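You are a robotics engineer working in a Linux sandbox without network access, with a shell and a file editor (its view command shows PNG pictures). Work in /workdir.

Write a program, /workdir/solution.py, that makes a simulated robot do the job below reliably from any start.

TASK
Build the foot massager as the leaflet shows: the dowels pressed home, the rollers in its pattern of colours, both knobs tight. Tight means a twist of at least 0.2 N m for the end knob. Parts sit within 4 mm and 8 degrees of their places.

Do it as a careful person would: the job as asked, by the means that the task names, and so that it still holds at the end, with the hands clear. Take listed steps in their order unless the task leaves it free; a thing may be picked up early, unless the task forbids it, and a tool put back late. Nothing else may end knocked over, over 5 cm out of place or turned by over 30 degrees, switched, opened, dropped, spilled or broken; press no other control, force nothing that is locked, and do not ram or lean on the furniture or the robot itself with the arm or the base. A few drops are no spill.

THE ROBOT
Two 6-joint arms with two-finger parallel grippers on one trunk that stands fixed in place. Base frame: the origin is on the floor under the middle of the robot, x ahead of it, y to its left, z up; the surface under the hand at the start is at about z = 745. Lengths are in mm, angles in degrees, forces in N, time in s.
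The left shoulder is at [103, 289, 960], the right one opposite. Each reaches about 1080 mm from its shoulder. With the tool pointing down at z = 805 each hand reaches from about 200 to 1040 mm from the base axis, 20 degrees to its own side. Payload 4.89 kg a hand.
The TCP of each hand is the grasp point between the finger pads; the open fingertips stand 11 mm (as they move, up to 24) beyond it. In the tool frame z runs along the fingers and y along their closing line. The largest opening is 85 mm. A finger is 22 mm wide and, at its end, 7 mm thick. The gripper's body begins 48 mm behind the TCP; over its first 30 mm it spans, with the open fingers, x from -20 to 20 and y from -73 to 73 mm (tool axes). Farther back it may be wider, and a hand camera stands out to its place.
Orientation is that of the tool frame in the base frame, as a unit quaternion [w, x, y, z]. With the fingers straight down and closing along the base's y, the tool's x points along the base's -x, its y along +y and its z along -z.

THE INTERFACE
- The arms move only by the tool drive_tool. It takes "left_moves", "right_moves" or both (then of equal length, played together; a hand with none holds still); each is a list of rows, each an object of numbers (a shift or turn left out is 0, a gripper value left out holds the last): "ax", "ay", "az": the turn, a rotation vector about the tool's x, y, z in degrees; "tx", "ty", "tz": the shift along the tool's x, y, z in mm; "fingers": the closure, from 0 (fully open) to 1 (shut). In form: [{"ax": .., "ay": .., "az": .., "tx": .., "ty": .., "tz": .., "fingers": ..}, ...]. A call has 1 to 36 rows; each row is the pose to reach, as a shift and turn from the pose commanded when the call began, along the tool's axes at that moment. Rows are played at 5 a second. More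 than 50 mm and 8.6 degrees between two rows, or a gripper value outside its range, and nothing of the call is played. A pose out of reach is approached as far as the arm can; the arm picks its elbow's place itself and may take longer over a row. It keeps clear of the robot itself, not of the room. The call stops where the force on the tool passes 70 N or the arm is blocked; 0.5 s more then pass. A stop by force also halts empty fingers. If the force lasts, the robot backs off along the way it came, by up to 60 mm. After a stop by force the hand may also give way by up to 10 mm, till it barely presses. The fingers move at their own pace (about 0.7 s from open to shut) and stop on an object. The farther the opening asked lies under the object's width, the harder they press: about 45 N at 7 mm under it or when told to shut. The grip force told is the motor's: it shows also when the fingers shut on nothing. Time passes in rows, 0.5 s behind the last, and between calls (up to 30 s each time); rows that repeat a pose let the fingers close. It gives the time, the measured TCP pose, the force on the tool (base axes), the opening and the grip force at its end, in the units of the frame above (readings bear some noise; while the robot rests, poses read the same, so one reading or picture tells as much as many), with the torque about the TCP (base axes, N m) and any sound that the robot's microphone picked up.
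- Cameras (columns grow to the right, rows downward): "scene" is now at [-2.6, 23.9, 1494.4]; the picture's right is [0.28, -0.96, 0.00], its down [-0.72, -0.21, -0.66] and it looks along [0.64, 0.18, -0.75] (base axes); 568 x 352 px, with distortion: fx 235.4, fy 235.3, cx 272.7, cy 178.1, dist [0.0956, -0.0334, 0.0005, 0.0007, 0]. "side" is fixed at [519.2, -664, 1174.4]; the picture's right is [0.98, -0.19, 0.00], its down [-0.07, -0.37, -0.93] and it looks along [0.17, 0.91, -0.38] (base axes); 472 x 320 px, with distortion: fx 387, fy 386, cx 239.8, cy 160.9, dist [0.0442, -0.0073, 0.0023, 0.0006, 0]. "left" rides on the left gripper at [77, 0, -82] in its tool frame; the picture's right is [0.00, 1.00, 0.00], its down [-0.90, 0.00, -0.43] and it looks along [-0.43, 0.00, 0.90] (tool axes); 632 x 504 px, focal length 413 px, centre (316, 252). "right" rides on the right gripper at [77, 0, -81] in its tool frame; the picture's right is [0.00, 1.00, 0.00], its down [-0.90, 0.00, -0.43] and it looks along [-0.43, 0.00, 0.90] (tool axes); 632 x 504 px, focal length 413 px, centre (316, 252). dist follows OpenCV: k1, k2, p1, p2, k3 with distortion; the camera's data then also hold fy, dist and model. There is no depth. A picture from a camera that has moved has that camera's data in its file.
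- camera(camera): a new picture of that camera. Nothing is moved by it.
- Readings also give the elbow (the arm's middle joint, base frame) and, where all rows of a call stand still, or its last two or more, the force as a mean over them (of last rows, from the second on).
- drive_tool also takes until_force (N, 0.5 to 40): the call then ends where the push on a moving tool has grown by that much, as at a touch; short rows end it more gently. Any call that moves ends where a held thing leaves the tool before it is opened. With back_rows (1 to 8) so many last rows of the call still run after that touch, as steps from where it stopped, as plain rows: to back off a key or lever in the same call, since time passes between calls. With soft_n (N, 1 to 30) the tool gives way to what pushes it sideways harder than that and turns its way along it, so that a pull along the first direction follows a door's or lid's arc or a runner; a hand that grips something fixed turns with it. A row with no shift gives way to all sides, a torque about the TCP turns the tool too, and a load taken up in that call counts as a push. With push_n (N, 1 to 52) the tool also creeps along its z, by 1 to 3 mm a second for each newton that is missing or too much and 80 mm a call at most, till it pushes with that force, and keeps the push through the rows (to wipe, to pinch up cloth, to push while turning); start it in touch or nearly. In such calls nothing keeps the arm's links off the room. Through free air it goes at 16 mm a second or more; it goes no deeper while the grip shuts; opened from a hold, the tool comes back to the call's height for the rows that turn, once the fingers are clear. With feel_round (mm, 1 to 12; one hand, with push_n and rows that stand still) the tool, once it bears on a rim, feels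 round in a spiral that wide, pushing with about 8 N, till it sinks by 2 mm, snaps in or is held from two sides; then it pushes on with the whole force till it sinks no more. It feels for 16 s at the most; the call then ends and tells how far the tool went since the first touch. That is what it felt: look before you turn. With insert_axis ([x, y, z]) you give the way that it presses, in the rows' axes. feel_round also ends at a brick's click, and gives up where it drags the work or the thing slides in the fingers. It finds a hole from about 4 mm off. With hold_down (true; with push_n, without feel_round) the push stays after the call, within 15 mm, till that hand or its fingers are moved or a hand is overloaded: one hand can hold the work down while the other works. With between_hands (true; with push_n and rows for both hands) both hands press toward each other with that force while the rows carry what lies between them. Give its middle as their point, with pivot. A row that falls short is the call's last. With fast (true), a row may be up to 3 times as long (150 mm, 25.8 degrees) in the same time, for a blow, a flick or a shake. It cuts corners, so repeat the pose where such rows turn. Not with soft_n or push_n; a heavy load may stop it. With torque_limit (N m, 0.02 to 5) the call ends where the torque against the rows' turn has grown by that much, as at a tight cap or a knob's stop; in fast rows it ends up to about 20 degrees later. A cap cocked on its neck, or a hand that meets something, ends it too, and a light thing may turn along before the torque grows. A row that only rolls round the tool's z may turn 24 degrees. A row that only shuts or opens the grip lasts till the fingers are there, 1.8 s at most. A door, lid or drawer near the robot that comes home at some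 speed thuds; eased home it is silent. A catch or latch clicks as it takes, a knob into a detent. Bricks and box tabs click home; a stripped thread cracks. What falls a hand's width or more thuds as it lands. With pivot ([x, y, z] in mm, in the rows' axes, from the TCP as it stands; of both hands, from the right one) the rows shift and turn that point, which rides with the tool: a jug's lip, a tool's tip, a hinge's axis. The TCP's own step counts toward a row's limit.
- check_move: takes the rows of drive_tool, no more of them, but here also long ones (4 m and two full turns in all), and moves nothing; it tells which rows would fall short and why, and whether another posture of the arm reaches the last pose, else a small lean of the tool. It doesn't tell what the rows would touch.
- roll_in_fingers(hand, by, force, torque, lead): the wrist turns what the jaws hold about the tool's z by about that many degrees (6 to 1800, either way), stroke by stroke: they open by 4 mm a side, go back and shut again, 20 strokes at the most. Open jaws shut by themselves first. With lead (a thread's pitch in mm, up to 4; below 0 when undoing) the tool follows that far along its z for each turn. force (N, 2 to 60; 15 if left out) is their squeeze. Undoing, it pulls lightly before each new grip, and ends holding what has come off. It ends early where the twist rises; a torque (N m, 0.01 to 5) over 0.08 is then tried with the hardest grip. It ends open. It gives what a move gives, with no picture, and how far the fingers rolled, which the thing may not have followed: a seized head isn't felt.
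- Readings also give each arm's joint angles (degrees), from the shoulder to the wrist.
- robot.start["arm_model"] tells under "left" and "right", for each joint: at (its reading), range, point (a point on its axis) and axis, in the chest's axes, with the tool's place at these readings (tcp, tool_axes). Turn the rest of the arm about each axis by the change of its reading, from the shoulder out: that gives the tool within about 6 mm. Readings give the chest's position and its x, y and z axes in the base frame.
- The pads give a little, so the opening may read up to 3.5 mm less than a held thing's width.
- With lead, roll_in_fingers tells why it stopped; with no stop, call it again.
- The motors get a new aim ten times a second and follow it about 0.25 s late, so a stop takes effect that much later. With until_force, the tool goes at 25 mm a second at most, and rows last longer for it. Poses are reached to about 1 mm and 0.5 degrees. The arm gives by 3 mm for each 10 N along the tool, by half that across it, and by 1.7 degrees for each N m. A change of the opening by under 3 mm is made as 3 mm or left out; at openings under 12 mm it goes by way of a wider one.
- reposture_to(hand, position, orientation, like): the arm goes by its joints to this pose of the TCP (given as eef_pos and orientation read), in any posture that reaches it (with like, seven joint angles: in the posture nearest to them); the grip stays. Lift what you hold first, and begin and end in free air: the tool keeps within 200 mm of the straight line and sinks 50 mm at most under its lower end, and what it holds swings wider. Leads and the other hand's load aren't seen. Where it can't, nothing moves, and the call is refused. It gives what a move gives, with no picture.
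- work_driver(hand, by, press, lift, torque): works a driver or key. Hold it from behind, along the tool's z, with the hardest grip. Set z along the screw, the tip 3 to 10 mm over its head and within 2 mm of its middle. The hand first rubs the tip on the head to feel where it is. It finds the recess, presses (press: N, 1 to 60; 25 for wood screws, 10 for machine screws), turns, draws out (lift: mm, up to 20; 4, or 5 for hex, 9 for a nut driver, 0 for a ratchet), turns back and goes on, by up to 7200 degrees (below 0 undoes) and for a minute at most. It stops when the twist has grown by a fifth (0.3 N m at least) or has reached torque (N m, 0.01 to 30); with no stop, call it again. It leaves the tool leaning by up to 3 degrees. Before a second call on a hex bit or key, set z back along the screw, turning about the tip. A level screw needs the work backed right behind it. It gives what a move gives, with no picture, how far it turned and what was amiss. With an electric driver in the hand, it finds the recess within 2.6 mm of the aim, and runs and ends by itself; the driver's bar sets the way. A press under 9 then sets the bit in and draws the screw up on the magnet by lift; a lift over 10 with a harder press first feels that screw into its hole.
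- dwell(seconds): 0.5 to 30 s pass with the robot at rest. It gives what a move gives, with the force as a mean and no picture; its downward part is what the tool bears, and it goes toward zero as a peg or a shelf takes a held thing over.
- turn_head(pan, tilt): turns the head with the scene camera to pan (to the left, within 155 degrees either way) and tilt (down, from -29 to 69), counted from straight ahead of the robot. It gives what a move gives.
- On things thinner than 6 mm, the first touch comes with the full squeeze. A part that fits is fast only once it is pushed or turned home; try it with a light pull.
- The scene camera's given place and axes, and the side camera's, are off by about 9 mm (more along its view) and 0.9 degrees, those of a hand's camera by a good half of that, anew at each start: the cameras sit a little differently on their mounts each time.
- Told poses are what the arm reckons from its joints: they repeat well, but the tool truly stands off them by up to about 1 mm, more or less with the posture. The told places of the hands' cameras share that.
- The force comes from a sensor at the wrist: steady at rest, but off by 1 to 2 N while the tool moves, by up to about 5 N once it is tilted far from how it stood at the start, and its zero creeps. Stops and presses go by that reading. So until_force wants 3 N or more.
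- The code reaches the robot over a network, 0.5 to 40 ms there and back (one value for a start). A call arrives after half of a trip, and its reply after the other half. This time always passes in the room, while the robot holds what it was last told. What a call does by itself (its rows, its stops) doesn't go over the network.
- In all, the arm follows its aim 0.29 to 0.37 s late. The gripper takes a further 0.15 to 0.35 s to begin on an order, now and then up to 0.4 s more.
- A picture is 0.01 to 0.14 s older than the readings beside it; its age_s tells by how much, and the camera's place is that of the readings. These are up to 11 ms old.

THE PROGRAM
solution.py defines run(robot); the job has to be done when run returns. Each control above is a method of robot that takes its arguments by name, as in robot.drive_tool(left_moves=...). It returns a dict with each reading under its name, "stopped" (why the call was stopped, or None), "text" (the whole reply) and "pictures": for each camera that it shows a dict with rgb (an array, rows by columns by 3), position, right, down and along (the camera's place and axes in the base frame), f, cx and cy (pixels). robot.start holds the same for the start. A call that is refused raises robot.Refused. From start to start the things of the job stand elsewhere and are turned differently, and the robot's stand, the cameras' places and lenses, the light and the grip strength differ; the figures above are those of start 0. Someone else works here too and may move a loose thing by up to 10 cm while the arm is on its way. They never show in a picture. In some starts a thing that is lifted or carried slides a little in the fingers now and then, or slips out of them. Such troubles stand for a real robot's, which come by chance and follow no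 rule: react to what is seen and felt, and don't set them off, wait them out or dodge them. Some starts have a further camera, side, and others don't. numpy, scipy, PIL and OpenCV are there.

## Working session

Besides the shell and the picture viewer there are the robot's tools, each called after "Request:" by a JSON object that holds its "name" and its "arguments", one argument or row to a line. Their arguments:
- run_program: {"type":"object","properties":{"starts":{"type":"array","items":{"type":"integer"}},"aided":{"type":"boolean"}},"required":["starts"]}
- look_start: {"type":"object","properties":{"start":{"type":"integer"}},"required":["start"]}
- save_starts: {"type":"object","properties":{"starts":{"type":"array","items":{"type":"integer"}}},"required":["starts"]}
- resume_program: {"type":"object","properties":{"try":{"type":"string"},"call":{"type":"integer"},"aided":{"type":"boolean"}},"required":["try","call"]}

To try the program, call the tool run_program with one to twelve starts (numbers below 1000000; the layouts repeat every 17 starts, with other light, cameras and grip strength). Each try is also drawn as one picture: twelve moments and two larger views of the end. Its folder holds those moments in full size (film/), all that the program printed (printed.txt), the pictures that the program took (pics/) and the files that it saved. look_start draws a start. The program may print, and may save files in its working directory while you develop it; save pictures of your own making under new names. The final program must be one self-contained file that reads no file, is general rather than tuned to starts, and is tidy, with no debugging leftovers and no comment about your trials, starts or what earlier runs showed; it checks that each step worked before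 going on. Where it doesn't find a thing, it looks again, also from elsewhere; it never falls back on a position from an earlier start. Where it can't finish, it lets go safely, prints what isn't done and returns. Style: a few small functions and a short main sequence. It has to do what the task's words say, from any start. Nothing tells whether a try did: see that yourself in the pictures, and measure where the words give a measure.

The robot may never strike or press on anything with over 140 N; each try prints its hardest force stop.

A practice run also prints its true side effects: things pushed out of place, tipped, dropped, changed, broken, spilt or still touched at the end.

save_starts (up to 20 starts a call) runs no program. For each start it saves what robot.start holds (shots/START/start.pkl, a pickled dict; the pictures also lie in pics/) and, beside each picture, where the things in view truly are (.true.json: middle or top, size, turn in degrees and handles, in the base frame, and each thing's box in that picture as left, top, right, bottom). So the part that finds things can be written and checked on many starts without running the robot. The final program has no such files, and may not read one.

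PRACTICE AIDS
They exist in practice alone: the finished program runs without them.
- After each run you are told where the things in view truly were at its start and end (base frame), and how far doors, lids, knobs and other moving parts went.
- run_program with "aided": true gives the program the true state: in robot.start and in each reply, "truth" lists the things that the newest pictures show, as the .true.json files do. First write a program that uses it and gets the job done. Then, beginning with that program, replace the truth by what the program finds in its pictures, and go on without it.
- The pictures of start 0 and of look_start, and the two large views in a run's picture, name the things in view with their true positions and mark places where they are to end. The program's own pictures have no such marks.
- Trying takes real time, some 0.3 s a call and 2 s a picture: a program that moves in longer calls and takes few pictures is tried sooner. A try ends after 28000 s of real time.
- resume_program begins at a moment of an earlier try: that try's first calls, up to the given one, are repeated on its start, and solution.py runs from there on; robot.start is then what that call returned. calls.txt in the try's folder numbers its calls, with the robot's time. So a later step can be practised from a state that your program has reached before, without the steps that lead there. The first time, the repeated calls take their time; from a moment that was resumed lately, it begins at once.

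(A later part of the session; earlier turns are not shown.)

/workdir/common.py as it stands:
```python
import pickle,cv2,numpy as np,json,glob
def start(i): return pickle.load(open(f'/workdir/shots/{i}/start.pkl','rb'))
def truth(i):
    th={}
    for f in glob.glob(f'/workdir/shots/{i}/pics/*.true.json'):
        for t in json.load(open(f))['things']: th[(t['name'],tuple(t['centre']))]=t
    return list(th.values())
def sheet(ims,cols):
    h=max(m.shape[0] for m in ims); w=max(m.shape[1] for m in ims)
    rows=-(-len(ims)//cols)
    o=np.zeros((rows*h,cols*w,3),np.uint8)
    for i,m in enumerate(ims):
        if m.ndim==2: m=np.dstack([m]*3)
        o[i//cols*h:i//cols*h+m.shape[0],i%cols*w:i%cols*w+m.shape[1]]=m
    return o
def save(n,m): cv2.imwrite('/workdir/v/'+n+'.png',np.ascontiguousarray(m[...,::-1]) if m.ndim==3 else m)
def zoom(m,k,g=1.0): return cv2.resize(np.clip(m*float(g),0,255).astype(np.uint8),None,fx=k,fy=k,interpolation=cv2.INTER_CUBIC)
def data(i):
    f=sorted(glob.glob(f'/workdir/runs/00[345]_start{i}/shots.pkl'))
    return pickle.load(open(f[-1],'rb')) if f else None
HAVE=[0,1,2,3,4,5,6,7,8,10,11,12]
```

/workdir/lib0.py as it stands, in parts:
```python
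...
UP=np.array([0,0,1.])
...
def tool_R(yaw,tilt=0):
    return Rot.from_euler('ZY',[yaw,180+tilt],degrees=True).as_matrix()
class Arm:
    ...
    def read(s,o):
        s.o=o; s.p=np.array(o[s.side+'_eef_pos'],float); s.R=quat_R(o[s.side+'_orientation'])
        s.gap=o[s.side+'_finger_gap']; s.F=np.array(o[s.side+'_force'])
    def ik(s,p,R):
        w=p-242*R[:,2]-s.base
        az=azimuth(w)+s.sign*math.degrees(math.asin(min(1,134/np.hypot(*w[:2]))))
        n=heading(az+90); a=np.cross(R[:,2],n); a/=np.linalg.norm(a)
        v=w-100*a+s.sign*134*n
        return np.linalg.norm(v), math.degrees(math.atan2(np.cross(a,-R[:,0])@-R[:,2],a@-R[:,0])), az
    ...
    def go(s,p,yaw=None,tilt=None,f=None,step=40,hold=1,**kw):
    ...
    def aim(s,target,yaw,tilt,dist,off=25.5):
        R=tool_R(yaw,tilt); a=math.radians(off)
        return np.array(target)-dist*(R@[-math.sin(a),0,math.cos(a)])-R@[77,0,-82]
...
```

View /workdir/v/a.png

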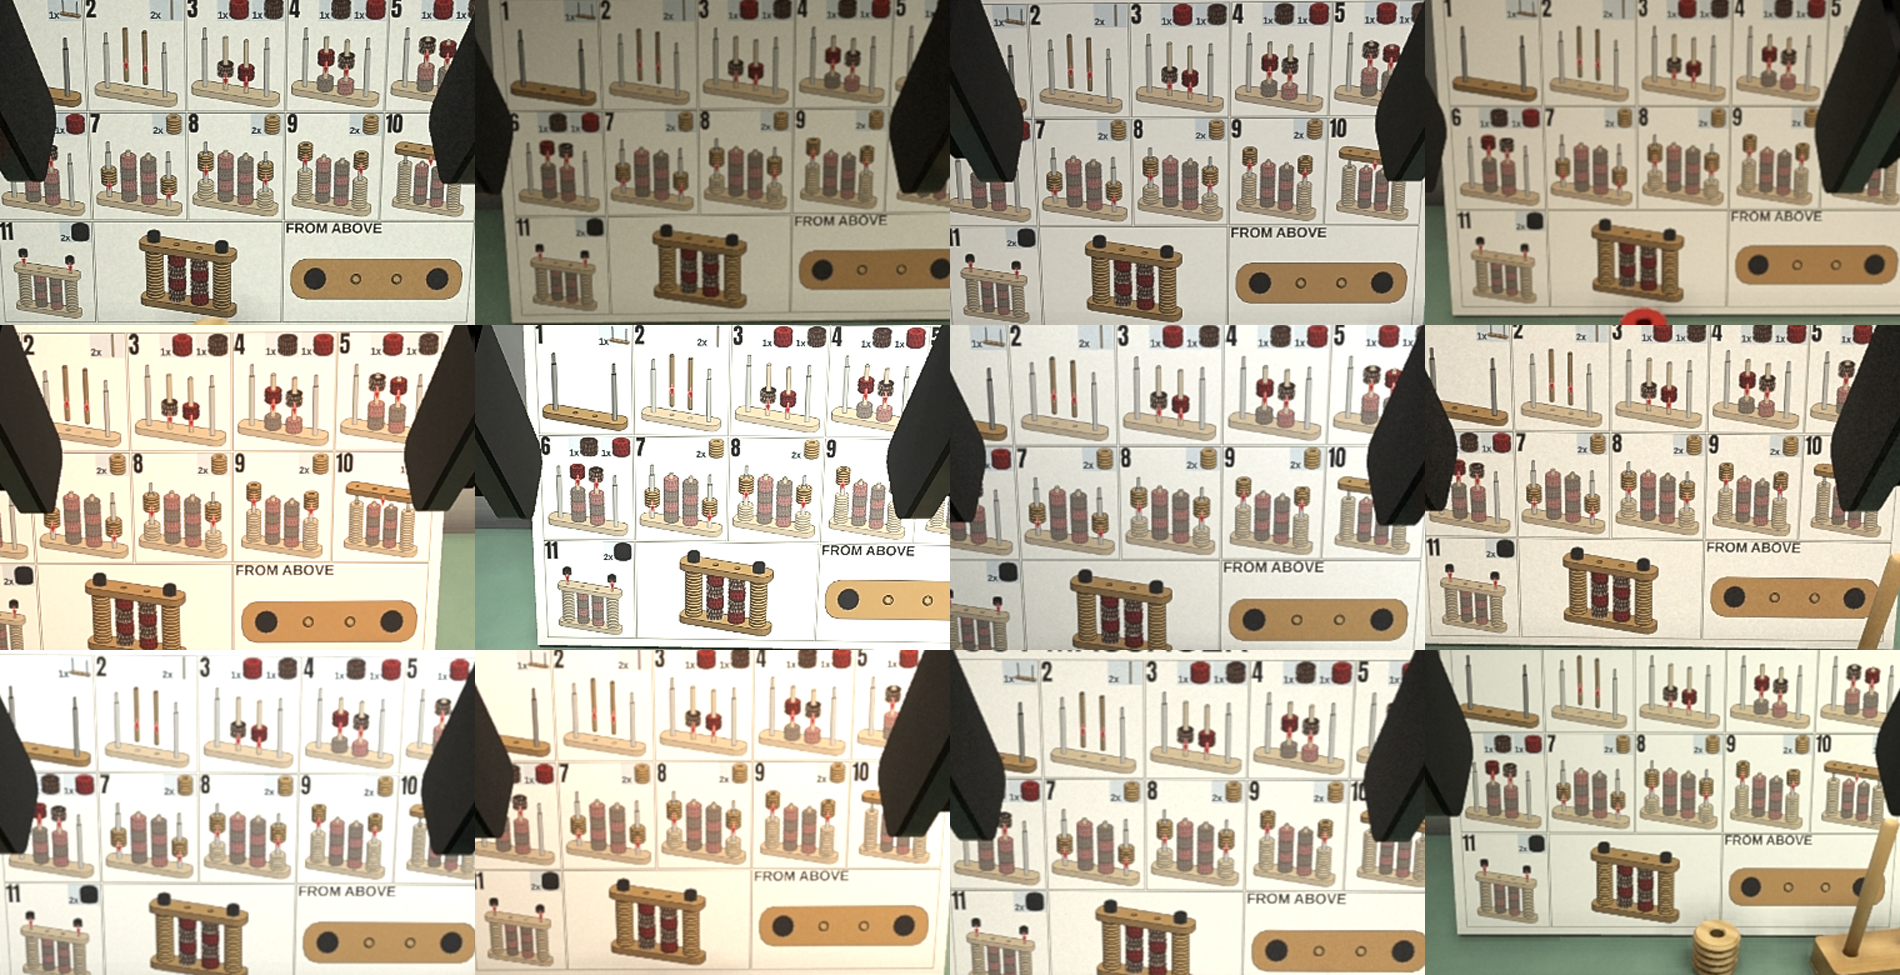

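```bash
cd /workdir; cat > cal1.py <<'EOF'
from common import *
from lib0 import *
from scipy.optimize import least_squares
import itertools,sys,time
def axes(p): return np.column_stack([p['right'],p['down'],p['along']])
def feats(p):
    g=cv2.cvtColor(p['rgb'],cv2.COLOR_RGB2GRAY)
    g=cv2.createCLAHE(2.0,(4,4)).apply(g)
    k,d=cv2.SIFT_create(contrastThreshold=.02,enable_precise_upscale=True).detectAndCompute(g,None)
    uv=np.array([q.pt for q in k])+.5
    return np.c_[(uv-[p['cx'],p['cy']])/p['f'],np.ones(len(uv))],d
def calib(P):
    F=[feats(p) for p in P]; I=[];J=[];a=[];b=[]
    for i,j in itertools.combinations(range(len(P)),2):
        for m,n in cv2.BFMatcher().knnMatch(F[i][1],F[j][1],k=2):
            if m.distance<.75*n.distance: I.append(i);J.append(j);a.append(F[i][0][m.queryIdx]);b.append(F[j][0][m.trainIdx])
    I,J,a,b=map(np.array,(I,J,a,b))
    A=np.array([axes(p) for p in P]); C=np.array([p['position'] for p in P])
    def geo(x):
        B=A@Rot.from_rotvec(x[3:],degrees=True).as_matrix(); D=C+A@x[:3]
        u=np.einsum('nij,nj->ni',B[I],a); v=np.einsum('nij,nj->ni',B[J],b); n=np.cross(u,v); w=D[J]-D[I]
        nn=(n*n).sum(1); s=(np.cross(w,v)*n).sum(1)/nn
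        return (w*n).sum(1)/np.sqrt(nn), D[I]+u*s[:,None], s, np.sqrt(nn)
    e,X,s,sn=geo(np.zeros(6)); keep=(abs(e)<25)&(s>120)&(s<700)&(X[:,2]>720)&(X[:,2]<1050)&(sn>.15)
    x=np.zeros(6)
    for sc in (5,2,.7,.3):
        r=least_squares(lambda x:np.r_[geo(x)[0][keep],x[:3]*.05,x[3:]*.5],x,loss='cauchy',f_scale=sc); x=r.x
    e,X,s,sn=geo(x); good=keep&(abs(e)<1)
    sd=np.sqrt(np.diag(np.linalg.inv(r.jac.T@r.jac)))*.3
    return x,sd,keep.sum(),good.sum(),np.median(abs(e[keep])),X[good]
if __name__=='__main__':
  for i in HAVE:
    for side in ('left','right'):
        P=[p for p in data(i) if p.get('side')==side]
        if len(P)<3: continue
        t=time.time(); x,sd,n,g,m,X=calib(P)
        print(i,side,len(P),x.round(2),sd.round(2),n,g,round(m,2),round(time.time()-t,1))
EOF
python3 cal1.py
```

```text
0 left 13 [ 2.81 -2.34  1.79 -0.35 -0.11 -0.42] [0.11 0.13 0.11 0.01 0.01 0.01] 1365 911 0.48 1.3
0 right 8 [ 6.33  1.5  -4.01 -0.33 -0.25 -0.32] [0.2  0.2  0.38 0.02 0.03 0.02] 510 298 0.67 0.7
1 right 12 [-0.59 -0.45  3.98 -0.26 -0.13  0.17] [0.12 0.14 0.1  0.01 0.01 0.01] 1922 1263 0.55 1.5
2 left 11 [ 3.04 -3.36 -6.05 -0.06  0.44  0.07] [0.12 0.11 0.12 0.01 0.01 0.01] 1175 803 0.37 0.8
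2 right 4 [-0.42 -0.23 11.59  0.54  0.17 -0.63] [6.03 2.42 1.6  0.2  0.08 0.04] 70 47 0.49 0.2
3 left 11 [-4.31 -0.56  1.02 -0.33 -0.41 -0.17] [0.11 0.13 0.1  0.01 0.01 0.01] 1783 1197 0.48 1.2
3 right 6 [ 2.09 -0.46 -2.42  0.26 -0.23 -0.17] [0.27 0.35 0.63 0.03 0.04 0.02] 183 108 0.48 0.4
4 left 11 [ 1.7  -2.04 -9.49  0.3  -0.49  0.5 ] [0.12 0.1  0.09 0.01 0.01 0.01] 1353 932 0.39 0.8
4 right 6 [7.21 4.47 0.91 0.2  0.03 0.23] [0.36 0.3  0.55 0.04 0.04 0.03] 174 109 0.45 0.4
5 left 13 [ 1.86  0.09 -8.76  0.46  0.   -0.04] [0.12 0.1  0.09 0.01 0.01 0.01] 1283 892 0.36 0.8
5 right 6 [-1.78 -0.98 -1.17 -0.32 -0.25  0.46] [0.32 0.23 0.47 0.02 0.04 0.02] 297 178 0.61 0.6
6 left 11 [-2.04  3.1   4.09  0.58  0.22 -0.43] [0.12 0.11 0.1  0.01 0.01 0.01] 1556 1108 0.44 1.1
6 right 4 [ 0.22 -2.8   2.11 -0.29  0.11  0.37] [6.01 2.25 1.26 0.07 0.05 0.03] 174 113 0.47 0.3
7 left 11 [-3.22 -0.52  1.51 -0.08 -0.01 -0.05] [0.13 0.14 0.12 0.01 0.02 0.01] 1007 663 0.44 1.4
7 right 6 [-0.77 -0.8  -2.31 -0.25  0.14 -0.17] [0.35 0.36 0.55 0.03 0.04 0.03] 252 122 1.11 0.4
8 left 12 [-1.58  1.81  6.34 -0.38 -0.07 -0.09] [0.11 0.13 0.1  0.01 0.01 0.01] 2559 1771 0.5 1.5
8 right 7 [-1.92  1.34  8.94 -0.24 -0.38  0.22] [0.37 0.26 0.66 0.04 0.05 0.04] 198 113 0.74 0.4
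10 left 12 [-2.47 -0.1  -1.82  0.49  0.04  0.18] [0.1  0.11 0.09 0.01 0.01 0.01] 2307 1577 0.44 1.4
10 right 7 [-6.8  -0.46 13.99 -0.27  0.09  0.57] [0.26 0.38 0.51 0.05 0.04 0.02] 248 134 0.67 0.4
11 left 13 [-0.44 -0.92 -3.2   0.09  0.49 -0.37] [0.08 0.07 0.07 0.01 0.01 0.01] 2928 2163 0.41 1.8
11 right 6 [ -1.     1.29 -13.29  -0.09  -0.04   0.27] [0.33 0.31 0.58 0.03 0.04 0.02] 226 138 0.45 0.4
12 left 12 [ 3.05 -5.96 12.69 -0.25 -0.05  0.23] [0.15 0.18 0.14 0.02 0.02 0.01] 1590 910 0.73 1.1
12 right 7 [-0.31  4.78 -6.26  0.44 -0.51  0.07] [0.23 0.52 0.8  0.04 0.03 0.03] 202 92 1.29 0.4
```

```bash
cd /workdir; cat > cal2.py <<'EOF'
from cal1 import *
def matches(P):
    F=[feats(p) for p in P]; I=[];J=[];a=[];b=[]
    for i,j in itertools.combinations(range(len(P)),2):
        for m,n in cv2.BFMatcher().knnMatch(F[i][1],F[j][1],k=2):
            if m.distance<.7*n.distance: I.append(i);J.append(j);a.append(F[i][0][m.queryIdx]);b.append(F[j][0][m.trainIdx])
    return list(map(np.array,(I,J,a,b)))
def solve(P,M,free):
    I,J,a,b=M; N=len(P)
    A=np.array([axes(p) for p in P]); C=np.array([p['position'] for p in P])
    def und(a,x):
        r2=(a[:,:2]**2).sum(1,keepdims=True); return np.c_[a[:,:2]*(1+x[6]/100+x[7]/100*r2),a[:,2]]
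    def geo(x):
        dv=x[8:].reshape(N,6)
        B=Rot.from_rotvec(dv[:,3:],degrees=True).as_matrix()@A@Rot.from_rotvec(x[3:6],degrees=True).as_matrix(); D=C+A@x[:3]+dv[:,:3]
        u=np.einsum('nij,nj->ni',B[I],und(a,x)); v=np.einsum('nij,nj->ni',B[J],und(b,x)); n=np.cross(u,v); w=D[J]-D[I]
        nn=(n*n).sum(1); s=(np.cross(w,v)*n).sum(1)/nn
        return (w*n).sum(1)/np.sqrt(nn), D[I]+u*s[:,None], s, np.sqrt(nn)
    x=np.zeros(8+6*N)
    e,X,s,sn=geo(x); keep=(abs(e)<25)&(s>120)&(s<700)&(X[:,2]>720)&(X[:,2]<1050)&(sn>.15)
    W=np.r_[[.05]*3,[.5]*3,[.1 if 'f' in free else 100]*2,np.tile([1]*3+[8]*3 if 'v' in free else [100]*6,N)]
    for sc in (5,1,.3):
        r=least_squares(lambda x:np.r_[geo(x)[0][keep],x*W],x,loss='cauchy',f_scale=sc,max_nfev=12); x=r.x
    e,X,s,sn=geo(x)
    return x,np.median(abs(e[keep]))
if __name__=='__main__':
  np.set_printoptions(suppress=True,linewidth=200)
  for i in [0,3,8,12]:
    P=[p for p in data(i) if p.get('side')=='left']; M=matches(P)
    for free in ('','f','v','fv'):
        x,m=solve(P,M,free); print(i,free,x[:8].round(2),round(m,2),x[8:].reshape(-1,6).std(0).round(2))
EOF
python3 cal2.py
```

```text
0  [ 2.39 -2.14  1.69 -0.33 -0.06 -0.37  0.    0.  ] 0.31 [0.   0.   0.   0.   0.03 0.  ]
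0 f [ 2.41 -1.35  4.61 -0.2  -0.06 -0.38  0.69  0.12] 0.31 [0.   0.   0.   0.   0.02 0.  ]
0 v [ 2.4  -1.2   1.7  -0.22 -0.06 -0.38  0.    0.  ] 0.27 [0.09 0.06 0.19 0.03 0.02 0.03]
0 fv [ 2.42 -0.96  3.27 -0.17 -0.07 -0.39  0.43  0.08] 0.27 [0.11 0.09 0.13 0.02 0.02 0.03]
3  [-5.32 -0.37  1.06 -0.32 -0.28 -0.07  0.    0.  ] 0.33 [0.   0.   0.   0.   0.03 0.  ]
3 f [-5.66 -0.58  0.23 -0.36 -0.24 -0.04 -0.07  0.08] 0.33 [0.   0.   0.   0.   0.04 0.  ]
3 v [-9.41 45.67 76.35 -0.93  0.06  0.69 -0.   -0.  ] 0.16 [32.58 59.42 19.03  0.31  0.42  0.39]
3 fv [-6.91 42.57 76.69 -0.9  -0.44  1.37 -2.68 -1.63] 0.17 [31.64 58.97 17.47  0.52  0.56  0.42]
8  [ 0.18  3.16  4.9  -0.3  -0.23 -0.12  0.    0.  ] 0.26 [0.   0.   0.   0.02 0.05 0.01]
8 f [ 0.24  2.81  2.12 -0.37 -0.25 -0.13 -0.6  -0.07] 0.26 [0.   0.   0.   0.01 0.05 0.02]
8 v [ 0.07  3.65  4.74 -0.25 -0.23 -0.13 -0.    0.  ] 0.24 [0.13 0.08 0.31 0.01 0.03 0.03]
8 fv [ 0.36 39.63 85.96 -0.61 -0.22  0.14 -1.31 -0.39] 0.12 [36.76 75.61 18.03  0.85  0.76  0.14]
12  [ 3.6  -2.84  8.6  -0.1  -0.11  0.1   0.   -0.  ] 0.41 [0.   0.   0.   0.   0.05 0.01]
12 f [ 3.38 -2.77  7.85 -0.12 -0.08  0.11 -0.02  0.06] 0.41 [0.   0.   0.   0.   0.06 0.01]
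12 v [-0.02 29.23 62.19 -0.41 -0.04  0.62 -0.   -0.  ] 0.21 [30.72 59.79 14.57  0.55  0.32  0.17]
12 fv [ 2.54 12.13 68.45  0.28 -0.21  0.44 -1.42 -0.34] 0.24 [23.9  45.18  9.76  0.48  0.52  0.18]
```

```bash
cd /workdir; python3 -c "
from common import *
D=data(0)
for k,p in enumerate(D): print(k,p['tag'],p.get('side'),p['position'],p.get('yaw'),p.get('tilt'))
save('a',sheet([zoom(D[k]['rgb'],1,1.3) for k in (2,6,10,15,16,18)],3))
"
```

```text
0 scene None [  -2.6   23.9 1494.4] None None
1 survey left [ 461.9  495.2 1161. ] 0 0
2 survey left [ 641.3  495.4 1161.6] 0 0
3 survey left [ 462.1  274.7 1160.5] 0 0
4 survey left [ 640.8  275.4 1160.9] 0 0
5 survey left [ 461.4   54.4 1160.9] 0 0
6 survey left [ 641.9   55.5 1160.3] 0 0
7 calib left [ 434.5  165.4 1087. ] 0 -10
8 calib left [ 596.2  305.7 1087.2] -60 0
9 calib left [ 721.6  217.3 1108.6] -130 15
10 calib left [ 722.   113.7 1108.1] 130 15
11 calib left [ 595.6   23.  1087.2] 60 0
12 calib left [ 674.6  166.8 1113.9] 0 25
13 leaflet left [ 594.7  164.3 1066.2] 0 -25
14 survey right [ 462.8 -165.1 1159.2] 0 0
15 survey right [ 642.7 -165.  1160.2] 0 0
16 survey right [ 461.8   55.7 1159.9] 0 0
17 survey right [ 642.8   54.7 1159.5] 0 0
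18 calib right [ 435.   165.3 1085.8] 0 -10
19 calib right [ 723.1  217.4 1107.5] -130 15
20 calib right [ 722.4  114.2 1106.4] 130 15
21 calib right [ 598.9   22.9 1087. ] 60 0
```

View /workdir/v/a.png

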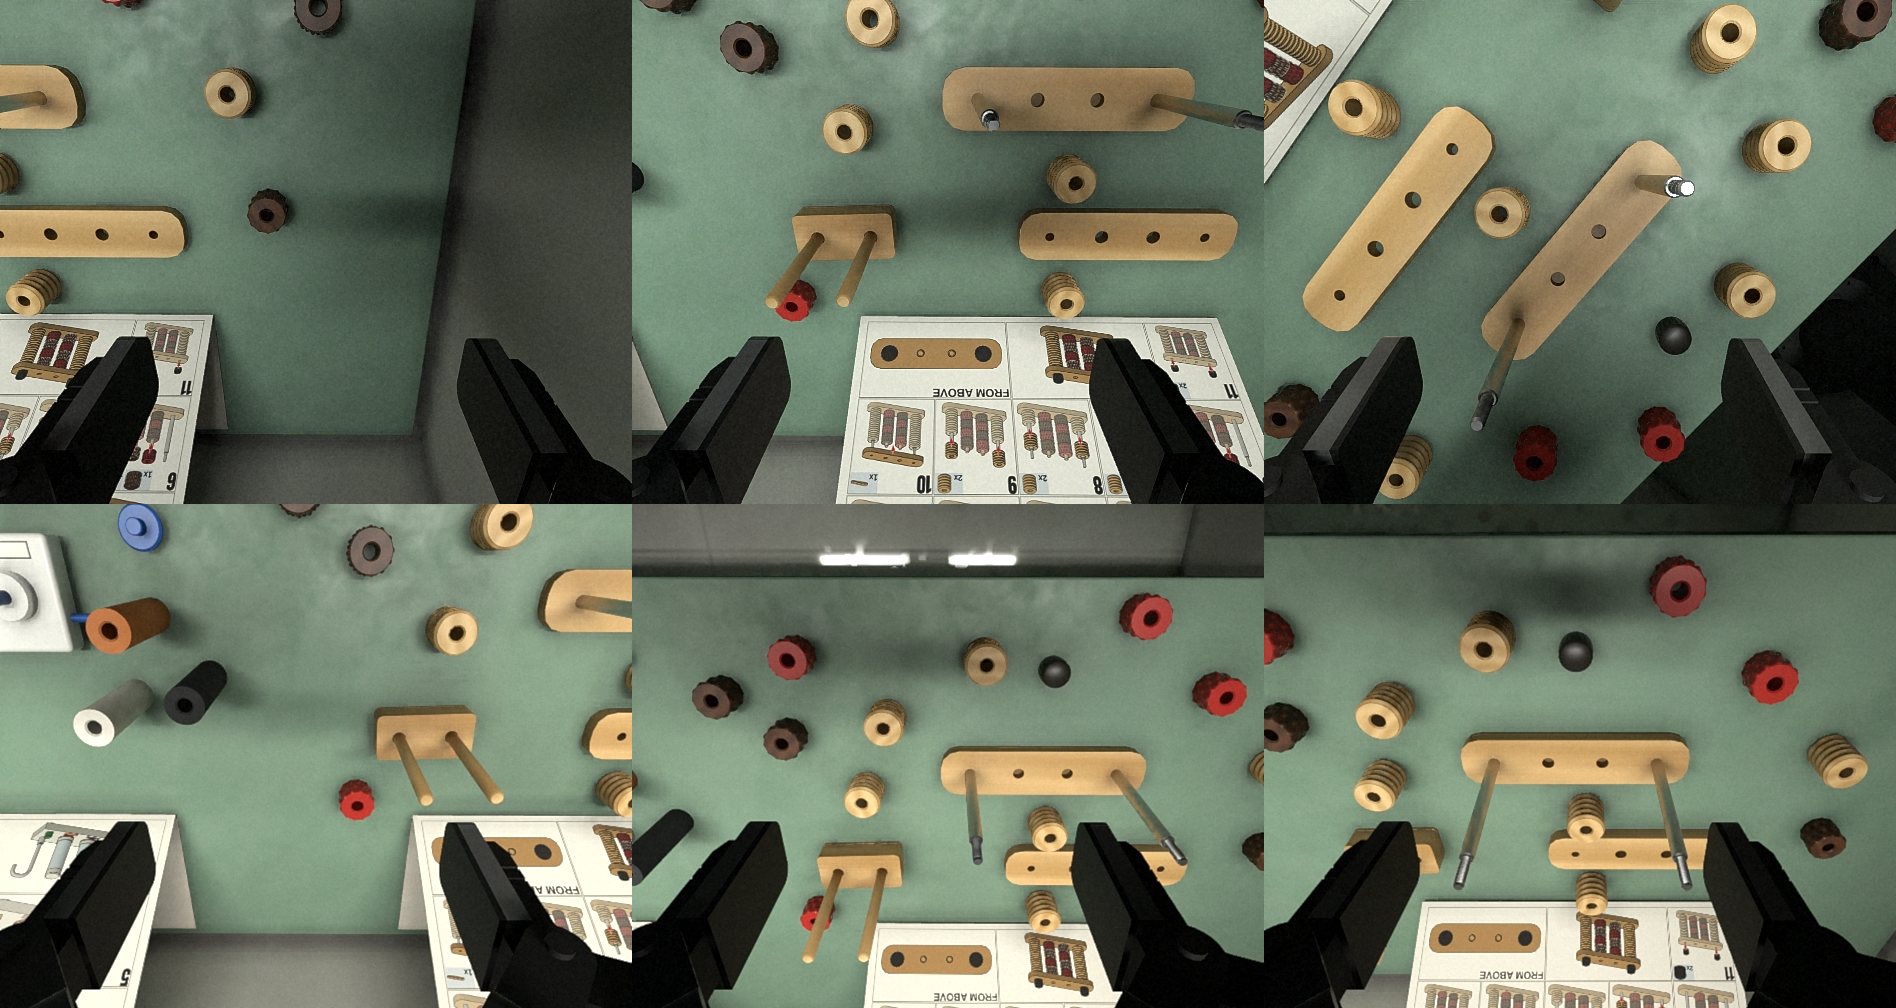

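```bash
cd /workdir; cat > tri.py <<'EOF'
from common import *
from lib0 import *
np.set_printoptions(suppress=True,precision=1)
def fix(p,x):
    A=np.column_stack([p['right'],p['down'],p['along']]); q=dict(p)
    q['position']=p['position']+A@x[:3]; B=A@Rot.from_rotvec(x[3:],degrees=True).as_matrix()
    q['right'],q['down'],q['along']=B.T; return q
def ray(p,u,v):
    d=p['right']*(u-p['cx'])/p['f']+p['down']*(v-p['cy'])/p['f']+p['along']; return d/np.linalg.norm(d)
def onz(p,u,v,z):
    d=ray(p,u,v); return p['position']+d*(z-p['position'][2])/d[2]
def tri(*obs):
    M=np.zeros((3,3)); b=np.zeros(3)
    for p,u,v in obs:
        d=ray(p,u,v); Q=np.eye(3)-np.outer(d,d); M+=Q; b+=Q@p['position']
    return np.linalg.solve(M,b)
if __name__=='__main__':
    D=data(0); X={'left':np.array([2.4,-2,1.7,-.3,-.06,-.38]),'right':np.array([6.3,1.5,-4,-.33,-.25,-.32])}
    D=[fix(p,X[p['side']]) if 'side' in p else p for p in D]
    print('dowel tops',tri((D[6],140,302),(D[15],426,295),(D[16],176,454)),tri((D[6],212,301),(D[15],497,294),(D[16],236,454)))
    print('dowel feet',tri((D[6],186,238),(D[15],399,233),(D[16],204,368)),tri((D[6],240,237),(D[15],452,232),(D[16],250,368)))
    print('stand corners',[onz(D[15],u,v,775) for u,v in ((376,213),(476,211),(476,255),(376,256))])
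    print('knob',tri((D[16],423,168),(D[18],312,148),(D[10],409,336)))
    print('table corner',onz(D[2],413,434,745),onz(D[2],475,0,745),'front',onz(D[16],300,73,745))
    print('leaflet corners',onz(D[6],229,317,745),onz(D[6],585,318,745),'other',onz(D[15],178,312,745))
    print('cartridges',onz(D[15],110,127,845),onz(D[15],185,201,845),onz(D[15],94,222,845),onz(D[15],150,113,745),onz(D[15],208,175,745))
    print('rod top',tri((D[16],346,355),(D[18],196,381),(D[6],360,124)))
    save('a',sheet([zoom(D[0]['rgb'],1.6,1.8),zoom(D[1]['rgb'],1.1,2.2)],2))
EOF
python3 tri.py
```

```text
dowel tops [811.1 -75.3 891.2] [811.2 -19.4 889.9]
dowel feet [809.9 -75.9 772.2] [809.4 -20.6 771.2]
stand corners [array([ 786.7, -100.8,  775. ]), array([784.3,  -1.4, 775. ]), array([833.1,   6.8, 775. ]), array([834.7, -97.7, 775. ])]
knob [565.5 166.5 755.1]
table corner [1125.5  635.1  745. ] [599.4 633.2 745. ] front [479.   44.4 745. ]
leaflet corners [926.6 -46.8 745. ] [926.  380.1 745. ] other [ 926.2 -328.5  745. ]
cartridges [ 692.8 -315.2  845. ] [ 750.9 -266.8  845. ] [ 769.5 -345.1  845. ] [ 695.4 -322.4  745. ] [ 756.6 -272.8  745. ]
rod top [678.8  84.2 904. ]
```

View /workdir/v/a.png

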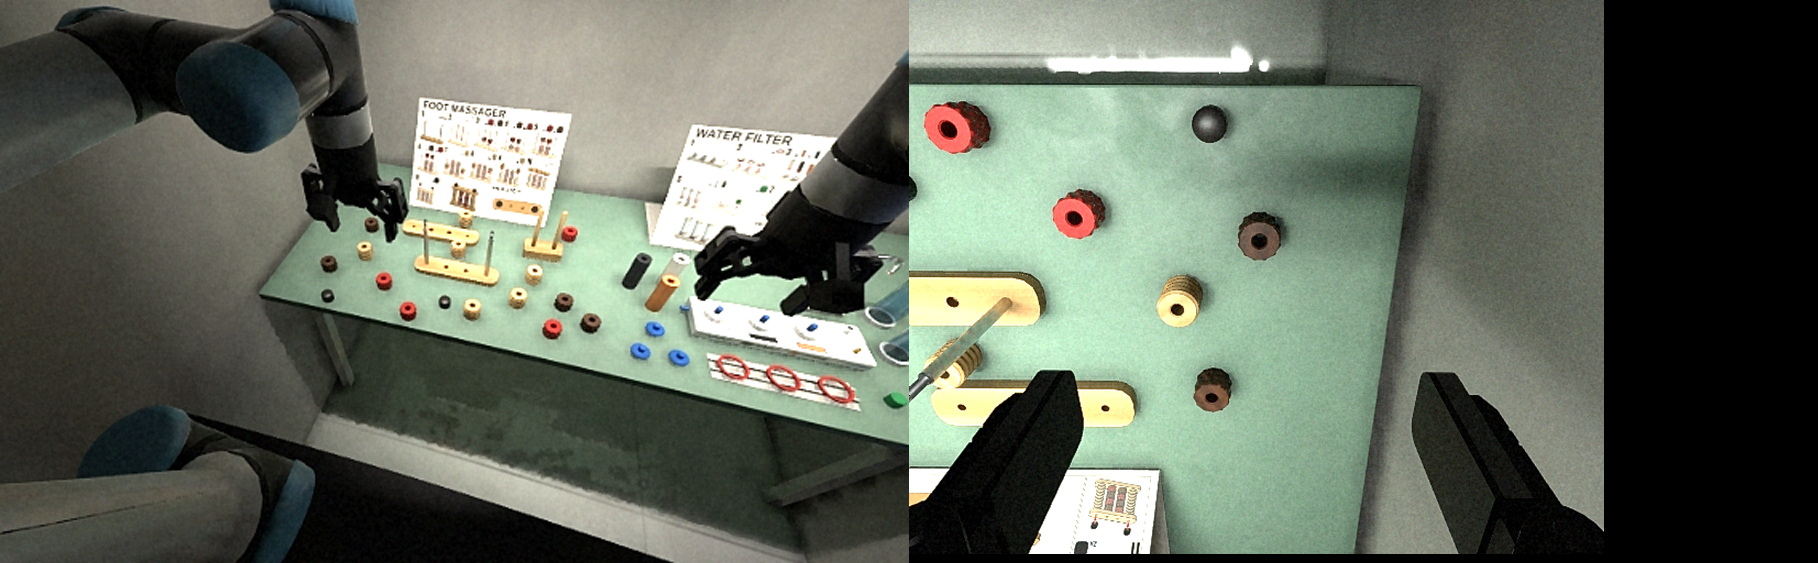

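```bash
cd /workdir; python3 -c "
from tri import *
D=data(0); p=fix(D[1],np.array([2.4,-2,1.7,-.3,-.06,-.38]))
print(onz(p,379.5,10,0),onz(p,379,60,0))
for i in (2,4,5,11,12):
    p=data(i)[1]
    print(i,p['position'])
save('b',sheet([zoom(data(i)[1]['rgb'][:250],.75,2) for i in (2,4,5,11)],4))
"
cat > exp2.py <<'EOF'
def run(robot):
    L,Rr=Arm(robot,'left'),Arm(robot,'right')
    shots=[]
    def snap(tag):
        p=Rr.snap(); p.update(tag=tag,ltcp=L.p.copy(),lR=L.R.copy(),lgap=L.gap); shots.append(p)
        p=L.snap(); p.update(tag=tag); shots.append(p)
    L.go([600,230,1080],0,0)
    Rr.go([560,-200,1100]); 
    p=Rr.aim(L.p+UP*50,90,-60,330); print(p,Rr.ik(p,tool_R(90,-60))); Rr.go(p,90,-60); print(Rr.p)
    snap('side')
    L.go(L.p,90,0); snap('front85')
    for f in (.2,.4,.53,.7,.85,1):
        o=L.go(L.p,f=f,hold=5); print(f,L.gap,o['left_grasp_force']); snap('f%.2f'%f)
    L.go(L.p,0,0,f=.53); snap('side40')
    pickle.dump(shots,open('shots.pkl','wb'))
EOF
cat lib0.py exp2.py > solution.py
```

```text
[359.1 645.    0. ] [469.1 651.3   0. ]
2 [ 566.4  532.9 1160.8]
4 [ 562.5  442.6 1161.7]
5 [ 489.9  506.1 1163.5]
11 [ 474.7  556.4 1160.3]
12 [ 492.8  436.7 1164.1]
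```

Request:
{"name": "run_program", "arguments": {
  "starts": [0],
  "aided": true
}}

```text
start 0: the program ran to its end; ended at 29 s after 29 calls; force stops 0; side effects: none; picture: runs/005_start0/film.png
truly, at the start (base frame, mm): massager frame middle [680.0, 165.0, 827.0], turned -90.0 degrees; ribbed roller middle [554.0, 96.0, 765.0], turned -57.0 degrees; ribbed roller middle [883.0, 184.0, 765.0], turned -158.0 degrees; ribbed roller middle [618.0, -5.0, 765.0], turned -3.0 degrees; brown studded roller middle [608.0, 498.0, 760.0], turned -134.0 degrees; red studded roller middle [513.0, 244.0, 760.0], turned 142.0 degrees; brown studded roller middle [592.0, -176.0, 760.0], turned 179.0 degrees; red studded roller middle [895.0, -115.0, 760.0], turned 80.0 degrees; red studded roller middle [588.0, 334.0, 760.0], turned 95.0 degrees; brown studded roller middle [639.0, -114.0, 760.0], turned 4.0 degrees; red studded roller middle [552.0, -93.0, 760.0], turned -72.0 degrees; brown studded roller middle [788.0, 448.0, 760.0], turned -118.0 degrees; ribbed roller middle [675.0, 421.0, 765.0], turned -11.0 degrees; ribbed roller middle [705.0, -34.0, 765.0], turned -117.0 degrees; ribbed roller middle [751.0, 176.0, 765.0], turned -105.0 degrees; side rail middle [815.0, 245.0, 753.0], turned -90.0 degrees
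truly, at the end (base frame, mm): massager frame middle [680.0, 165.0, 827.0], turned -90.0 degrees; ribbed roller middle [554.0, 96.0, 765.0], turned -57.0 degrees; ribbed roller middle [883.0, 184.0, 765.0], turned -158.0 degrees; ribbed roller middle [618.0, -5.0, 765.0], turned -3.0 degrees; brown studded roller middle [608.0, 498.0, 760.0], turned -134.0 degrees; red studded roller middle [513.0, 244.0, 760.0], turned 142.0 degrees; brown studded roller middle [592.0, -176.0, 760.0], turned 179.0 degrees; red studded roller middle [895.0, -115.0, 760.0], turned 80.0 degrees; red studded roller middle [588.0, 334.0, 760.0], turned 95.0 degrees; brown studded roller middle [639.0, -114.0, 760.0], turned 4.0 degrees; red studded roller middle [552.0, -93.0, 760.0], turned -72.0 degrees; brown studded roller middle [788.0, 448.0, 760.0], turned -118.0 degrees; ribbed roller middle [675.0, 421.0, 765.0], turned -11.0 degrees; ribbed roller middle [705.0, -34.0, 765.0], turned -117.0 degrees; ribbed roller middle [751.0, 176.0, 765.0], turned -105.0 degrees; side rail middle [815.0, 245.0, 753.0], turned -90.0 degrees
[ 599.5          10.23136298 1181.47545768] (np.float64(567.091868137028), 72.52564409352073, 8.945157486717626)
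[ 599.5    9.9 1181.2]
0.2 68.3 0.0
0.4 51.2 0.1
0.53 40.3 0.0
0.7 25.1 0.2
0.85 12.5 0.1
1 0.0 32.8
```

```bash
cd /workdir; sed -i 's/00\[345\]/00[34]/' common.py; python3 -c "
from tri import *
S=pickle.load(open('runs/005_start0/shots.pkl','rb'))
def plane(p,ax,a0,a1,z0,z1,res=.4):
    p=fix(p,np.array([6.3,1.5,-4,-.33,-.25,-.32]))
    A,Z=np.meshgrid(np.arange(a0,a1,res),np.arange(z0,z1,res))
    T=np.zeros(A.shape+(3,)); T[...,ax]=A; T[...,2]=Z
    d=T@p['lR'].T+p['ltcp']-p['position']; w=d@p['along']
    m=cv2.remap(p['rgb'],(d@p['right']/w*p['f']+p['cx']-.5).astype('f4'),(d@p['down']/w*p['f']+p['cy']-.5).astype('f4'),cv2.INTER_CUBIC)
    m=(255*(m/255.)**.5).astype('u1')
    for a in range(a0,a1,20): m[::3,int((a-a0)/res)]=(255,0,0) if a==0 else (255,255,0)
    for z in range(z0,z1,20): m[int((z-z0)/res),::3]=(255,0,0) if z==0 else (255,255,0)
    return m
R={p['tag']:p for p in S if p['side']=='right'}
save('a',np.vstack([np.hstack([plane(R['side'],0,-80,140,-200,40),plane(R['front85'],1,-100,100,-200,40),plane(R['f0.53'],1,-100,100,-200,40)]),np.hstack([plane(R['side40'],0,-80,140,-100,40),plane(R['f0.85'],1,-100,100,-100,40),plane(R['f0.20'],1,-100,100,-100,40)])]))
save('b',sheet([zoom(p['rgb'],.7,1.5) for p in S if p['side']=='left'][1:],4))
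"
```

```text
(no output)
```

View /workdir/v/a.png

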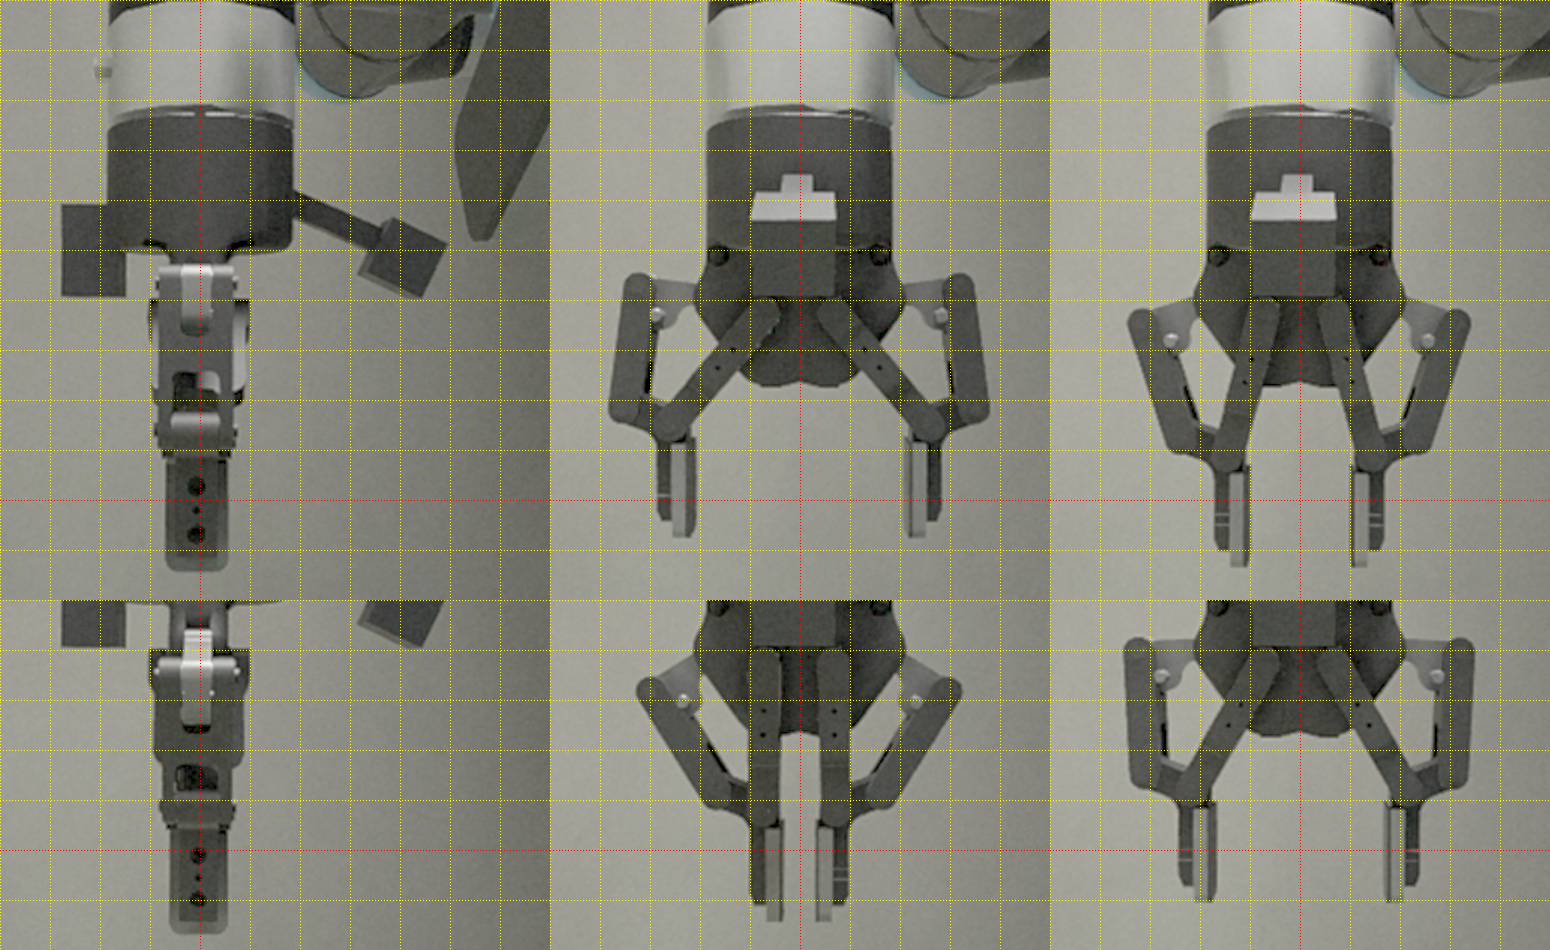

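View /workdir/v/b.png

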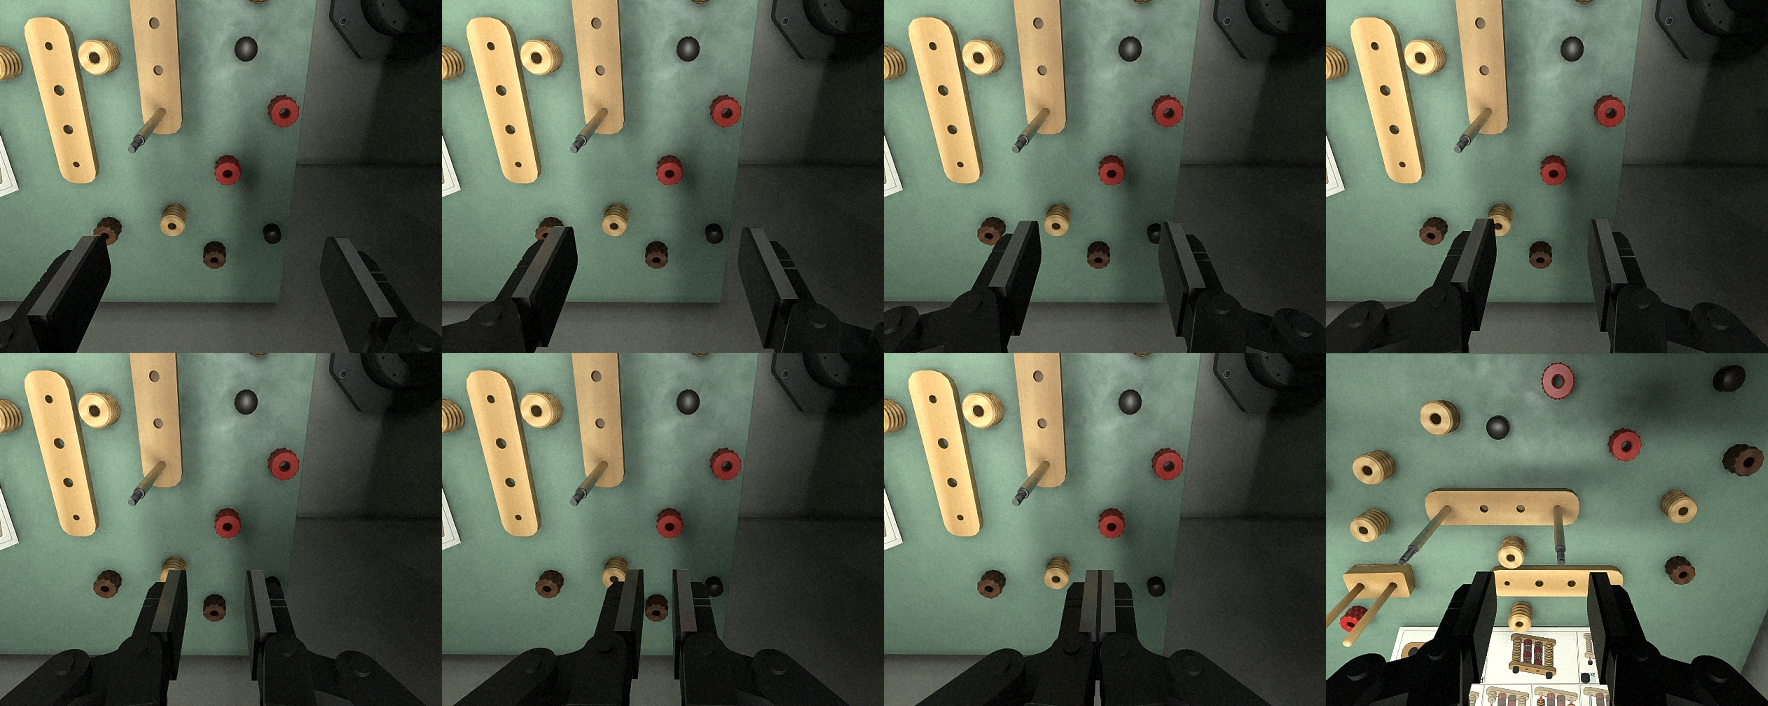

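```bash
cd /workdir
cat > exp3.py <<'EOF'
def run(robot):
    L,Rr=Arm(robot,'left'),Arm(robot,'right')
    shots=[]; log=open('log.txt','w')
    def say(tag,o):
        extra=[l for l in o['text'].split('\n') if not l.startswith(('left_','right','chest','head','left joints','t:'))]
        print(tag,'t',o['t'],L.p,'F',L.F,'M',o['left_moment'],'gap',L.gap,o['left_grasp_force'],o['stopped'],extra,file=log,flush=True)
    def go(tag,*a,**k):
        o=L.go(*a,**k); say(tag,o); return o
    def snap(tag): shots.append(dict(L.snap(),tag=tag))
    def still(tag,n,**k):
        o=robot.drive_tool(left_moves=[{}]*n,**k); L.read(o); say(tag,o); return o
    Rr.go([560,-45,1090]); Rr.go([400,-480,1100])
    for k,(d,h) in enumerate((((811,-19.5),(680,192)),((811,-75.5),(680,138)))):
        tilt=(0,-15)[k]; yaw=(0,-20)[k]
        L.go([*d,980],yaw,tilt,f=.55); snap('dowel_above')
        go('down',[*d,888],until_force=6); go('grip',L.p,f=1,hold=5); snap('dowel_gripped')
        go('lift',[*d,960],step=15); snap('dowel_held')
        L.go([*h,1000],(90,-20)[k]); L.go([*h,915]); go('fine',[*h,915]); snap('dowel_over')
        go('touch',[*h,885],until_force=4,step=5)
        o=still('push15',8,push_n=15,feel_round=3)
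        o=still('push30',8,push_n=30); o=still('push45',8,push_n=45);  o=still('push52',8,push_n=52); snap('dowel_in')
        go('open',L.p,f=.6,hold=4); L.go(L.p+UP*100); snap('after')
    todo=[((608,498),30,192,0),((513,244),30,138,0),((588,334),30,192,1.5),((639,-114),30,138,2.5),((554,96),40,246,0),((675,421),40,84,2)]
    for (xy,hh,y,err) in todo:
        L.go([*L.p[:2],1000],tilt=0); L.go([*xy,1000],0,0,f=.3); L.go([*xy,860]); snap('roller_above')
        L.go([*xy,745+hh+4]); go('grip',L.p,f=1,hold=5); snap('roller_gripped'); L.go([*xy,990]); snap('roller_held')
        top=893 if hh==30 else 909
        L.go([680,y+60,990],90); snap('roller_frame'); L.go([680,y+err,top+hh+12]); go('over',[680,y+err,top+hh+12]); snap('roller_over')
        go('thread err %s'%err,[680,y+err,top-42],until_force=4,step=10); snap('roller_down')
        go('open',L.p,f=.4,hold=4); L.go([*L.p[:2],1000]); snap('after')
    pickle.dump(shots,open('shots.pkl','wb'))
EOF
cat lib0.py exp3.py > solution.py
```

```text
(no output)
```

Request:
{"name": "run_program", "arguments": {
  "starts": [0],
  "aided": true
}}

```text
start 0: the program ran to its end; ended at 241 s after 156 calls; force stops 0; side effects: none; picture: runs/006_start0/film.png
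truly, at the start (base frame, mm): massager frame middle [680.0, 165.0, 827.0], turned -90.0 degrees; ribbed roller middle [554.0, 96.0, 765.0], turned -57.0 degrees; ribbed roller middle [883.0, 184.0, 765.0], turned -158.0 degrees; ribbed roller middle [618.0, -5.0, 765.0], turned -3.0 degrees; brown studded roller middle [608.0, 498.0, 760.0], turned -134.0 degrees; red studded roller middle [513.0, 244.0, 760.0], turned 142.0 degrees; brown studded roller middle [592.0, -176.0, 760.0], turned 179.0 degrees; red studded roller middle [895.0, -115.0, 760.0], turned 80.0 degrees; red studded roller middle [588.0, 334.0, 760.0], turned 95.0 degrees; brown studded roller middle [639.0, -114.0, 760.0], turned 4.0 degrees; red studded roller middle [552.0, -93.0, 760.0], turned -72.0 degrees; brown studded roller middle [788.0, 448.0, 760.0], turned -118.0 degrees; ribbed roller middle [675.0, 421.0, 765.0], turned -11.0 degrees; ribbed roller middle [705.0, -34.0, 765.0], turned -117.0 degrees; ribbed roller middle [751.0, 176.0, 765.0], turned -105.0 degrees; side rail middle [815.0, 245.0, 753.0], turned -90.0 degrees
truly, at the end (base frame, mm): massager frame middle [680.0, 163.0, 827.0], turned -90.0 degrees; ribbed roller middle [679.0, 245.0, 781.0], turned 33.0 degrees; ribbed roller middle [883.0, 184.0, 765.0], turned -158.0 degrees; ribbed roller middle [618.0, -5.0, 765.0], turned -3.0 degrees; brown studded roller middle [679.0, 196.0, 776.0], turned -49.0 degrees; red studded roller middle [568.0, 227.0, 764.0], turned -104.0 degrees; brown studded roller middle [592.0, -176.0, 760.0], turned 179.0 degrees; red studded roller middle [895.0, -115.0, 760.0], turned 80.0 degrees; red studded roller middle [588.0, 326.0, 760.0], turned 92.0 degrees; brown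 studded roller middle [603.0, 97.0, 764.0], turned -32.0 degrees; red studded roller middle [552.0, -93.0, 760.0], turned -72.0 degrees; brown studded roller middle [788.0, 448.0, 760.0], turned -118.0 degrees; ribbed roller middle [729.0, 375.0, 765.0], turned 2.0 degrees; ribbed roller middle [705.0, -34.0, 765.0], turned -117.0 degrees; ribbed roller middle [751.0, 176.0, 765.0], turned -105.0 degrees; side rail middle [815.0, 245.0, 753.0], turned -90.0 degrees
```

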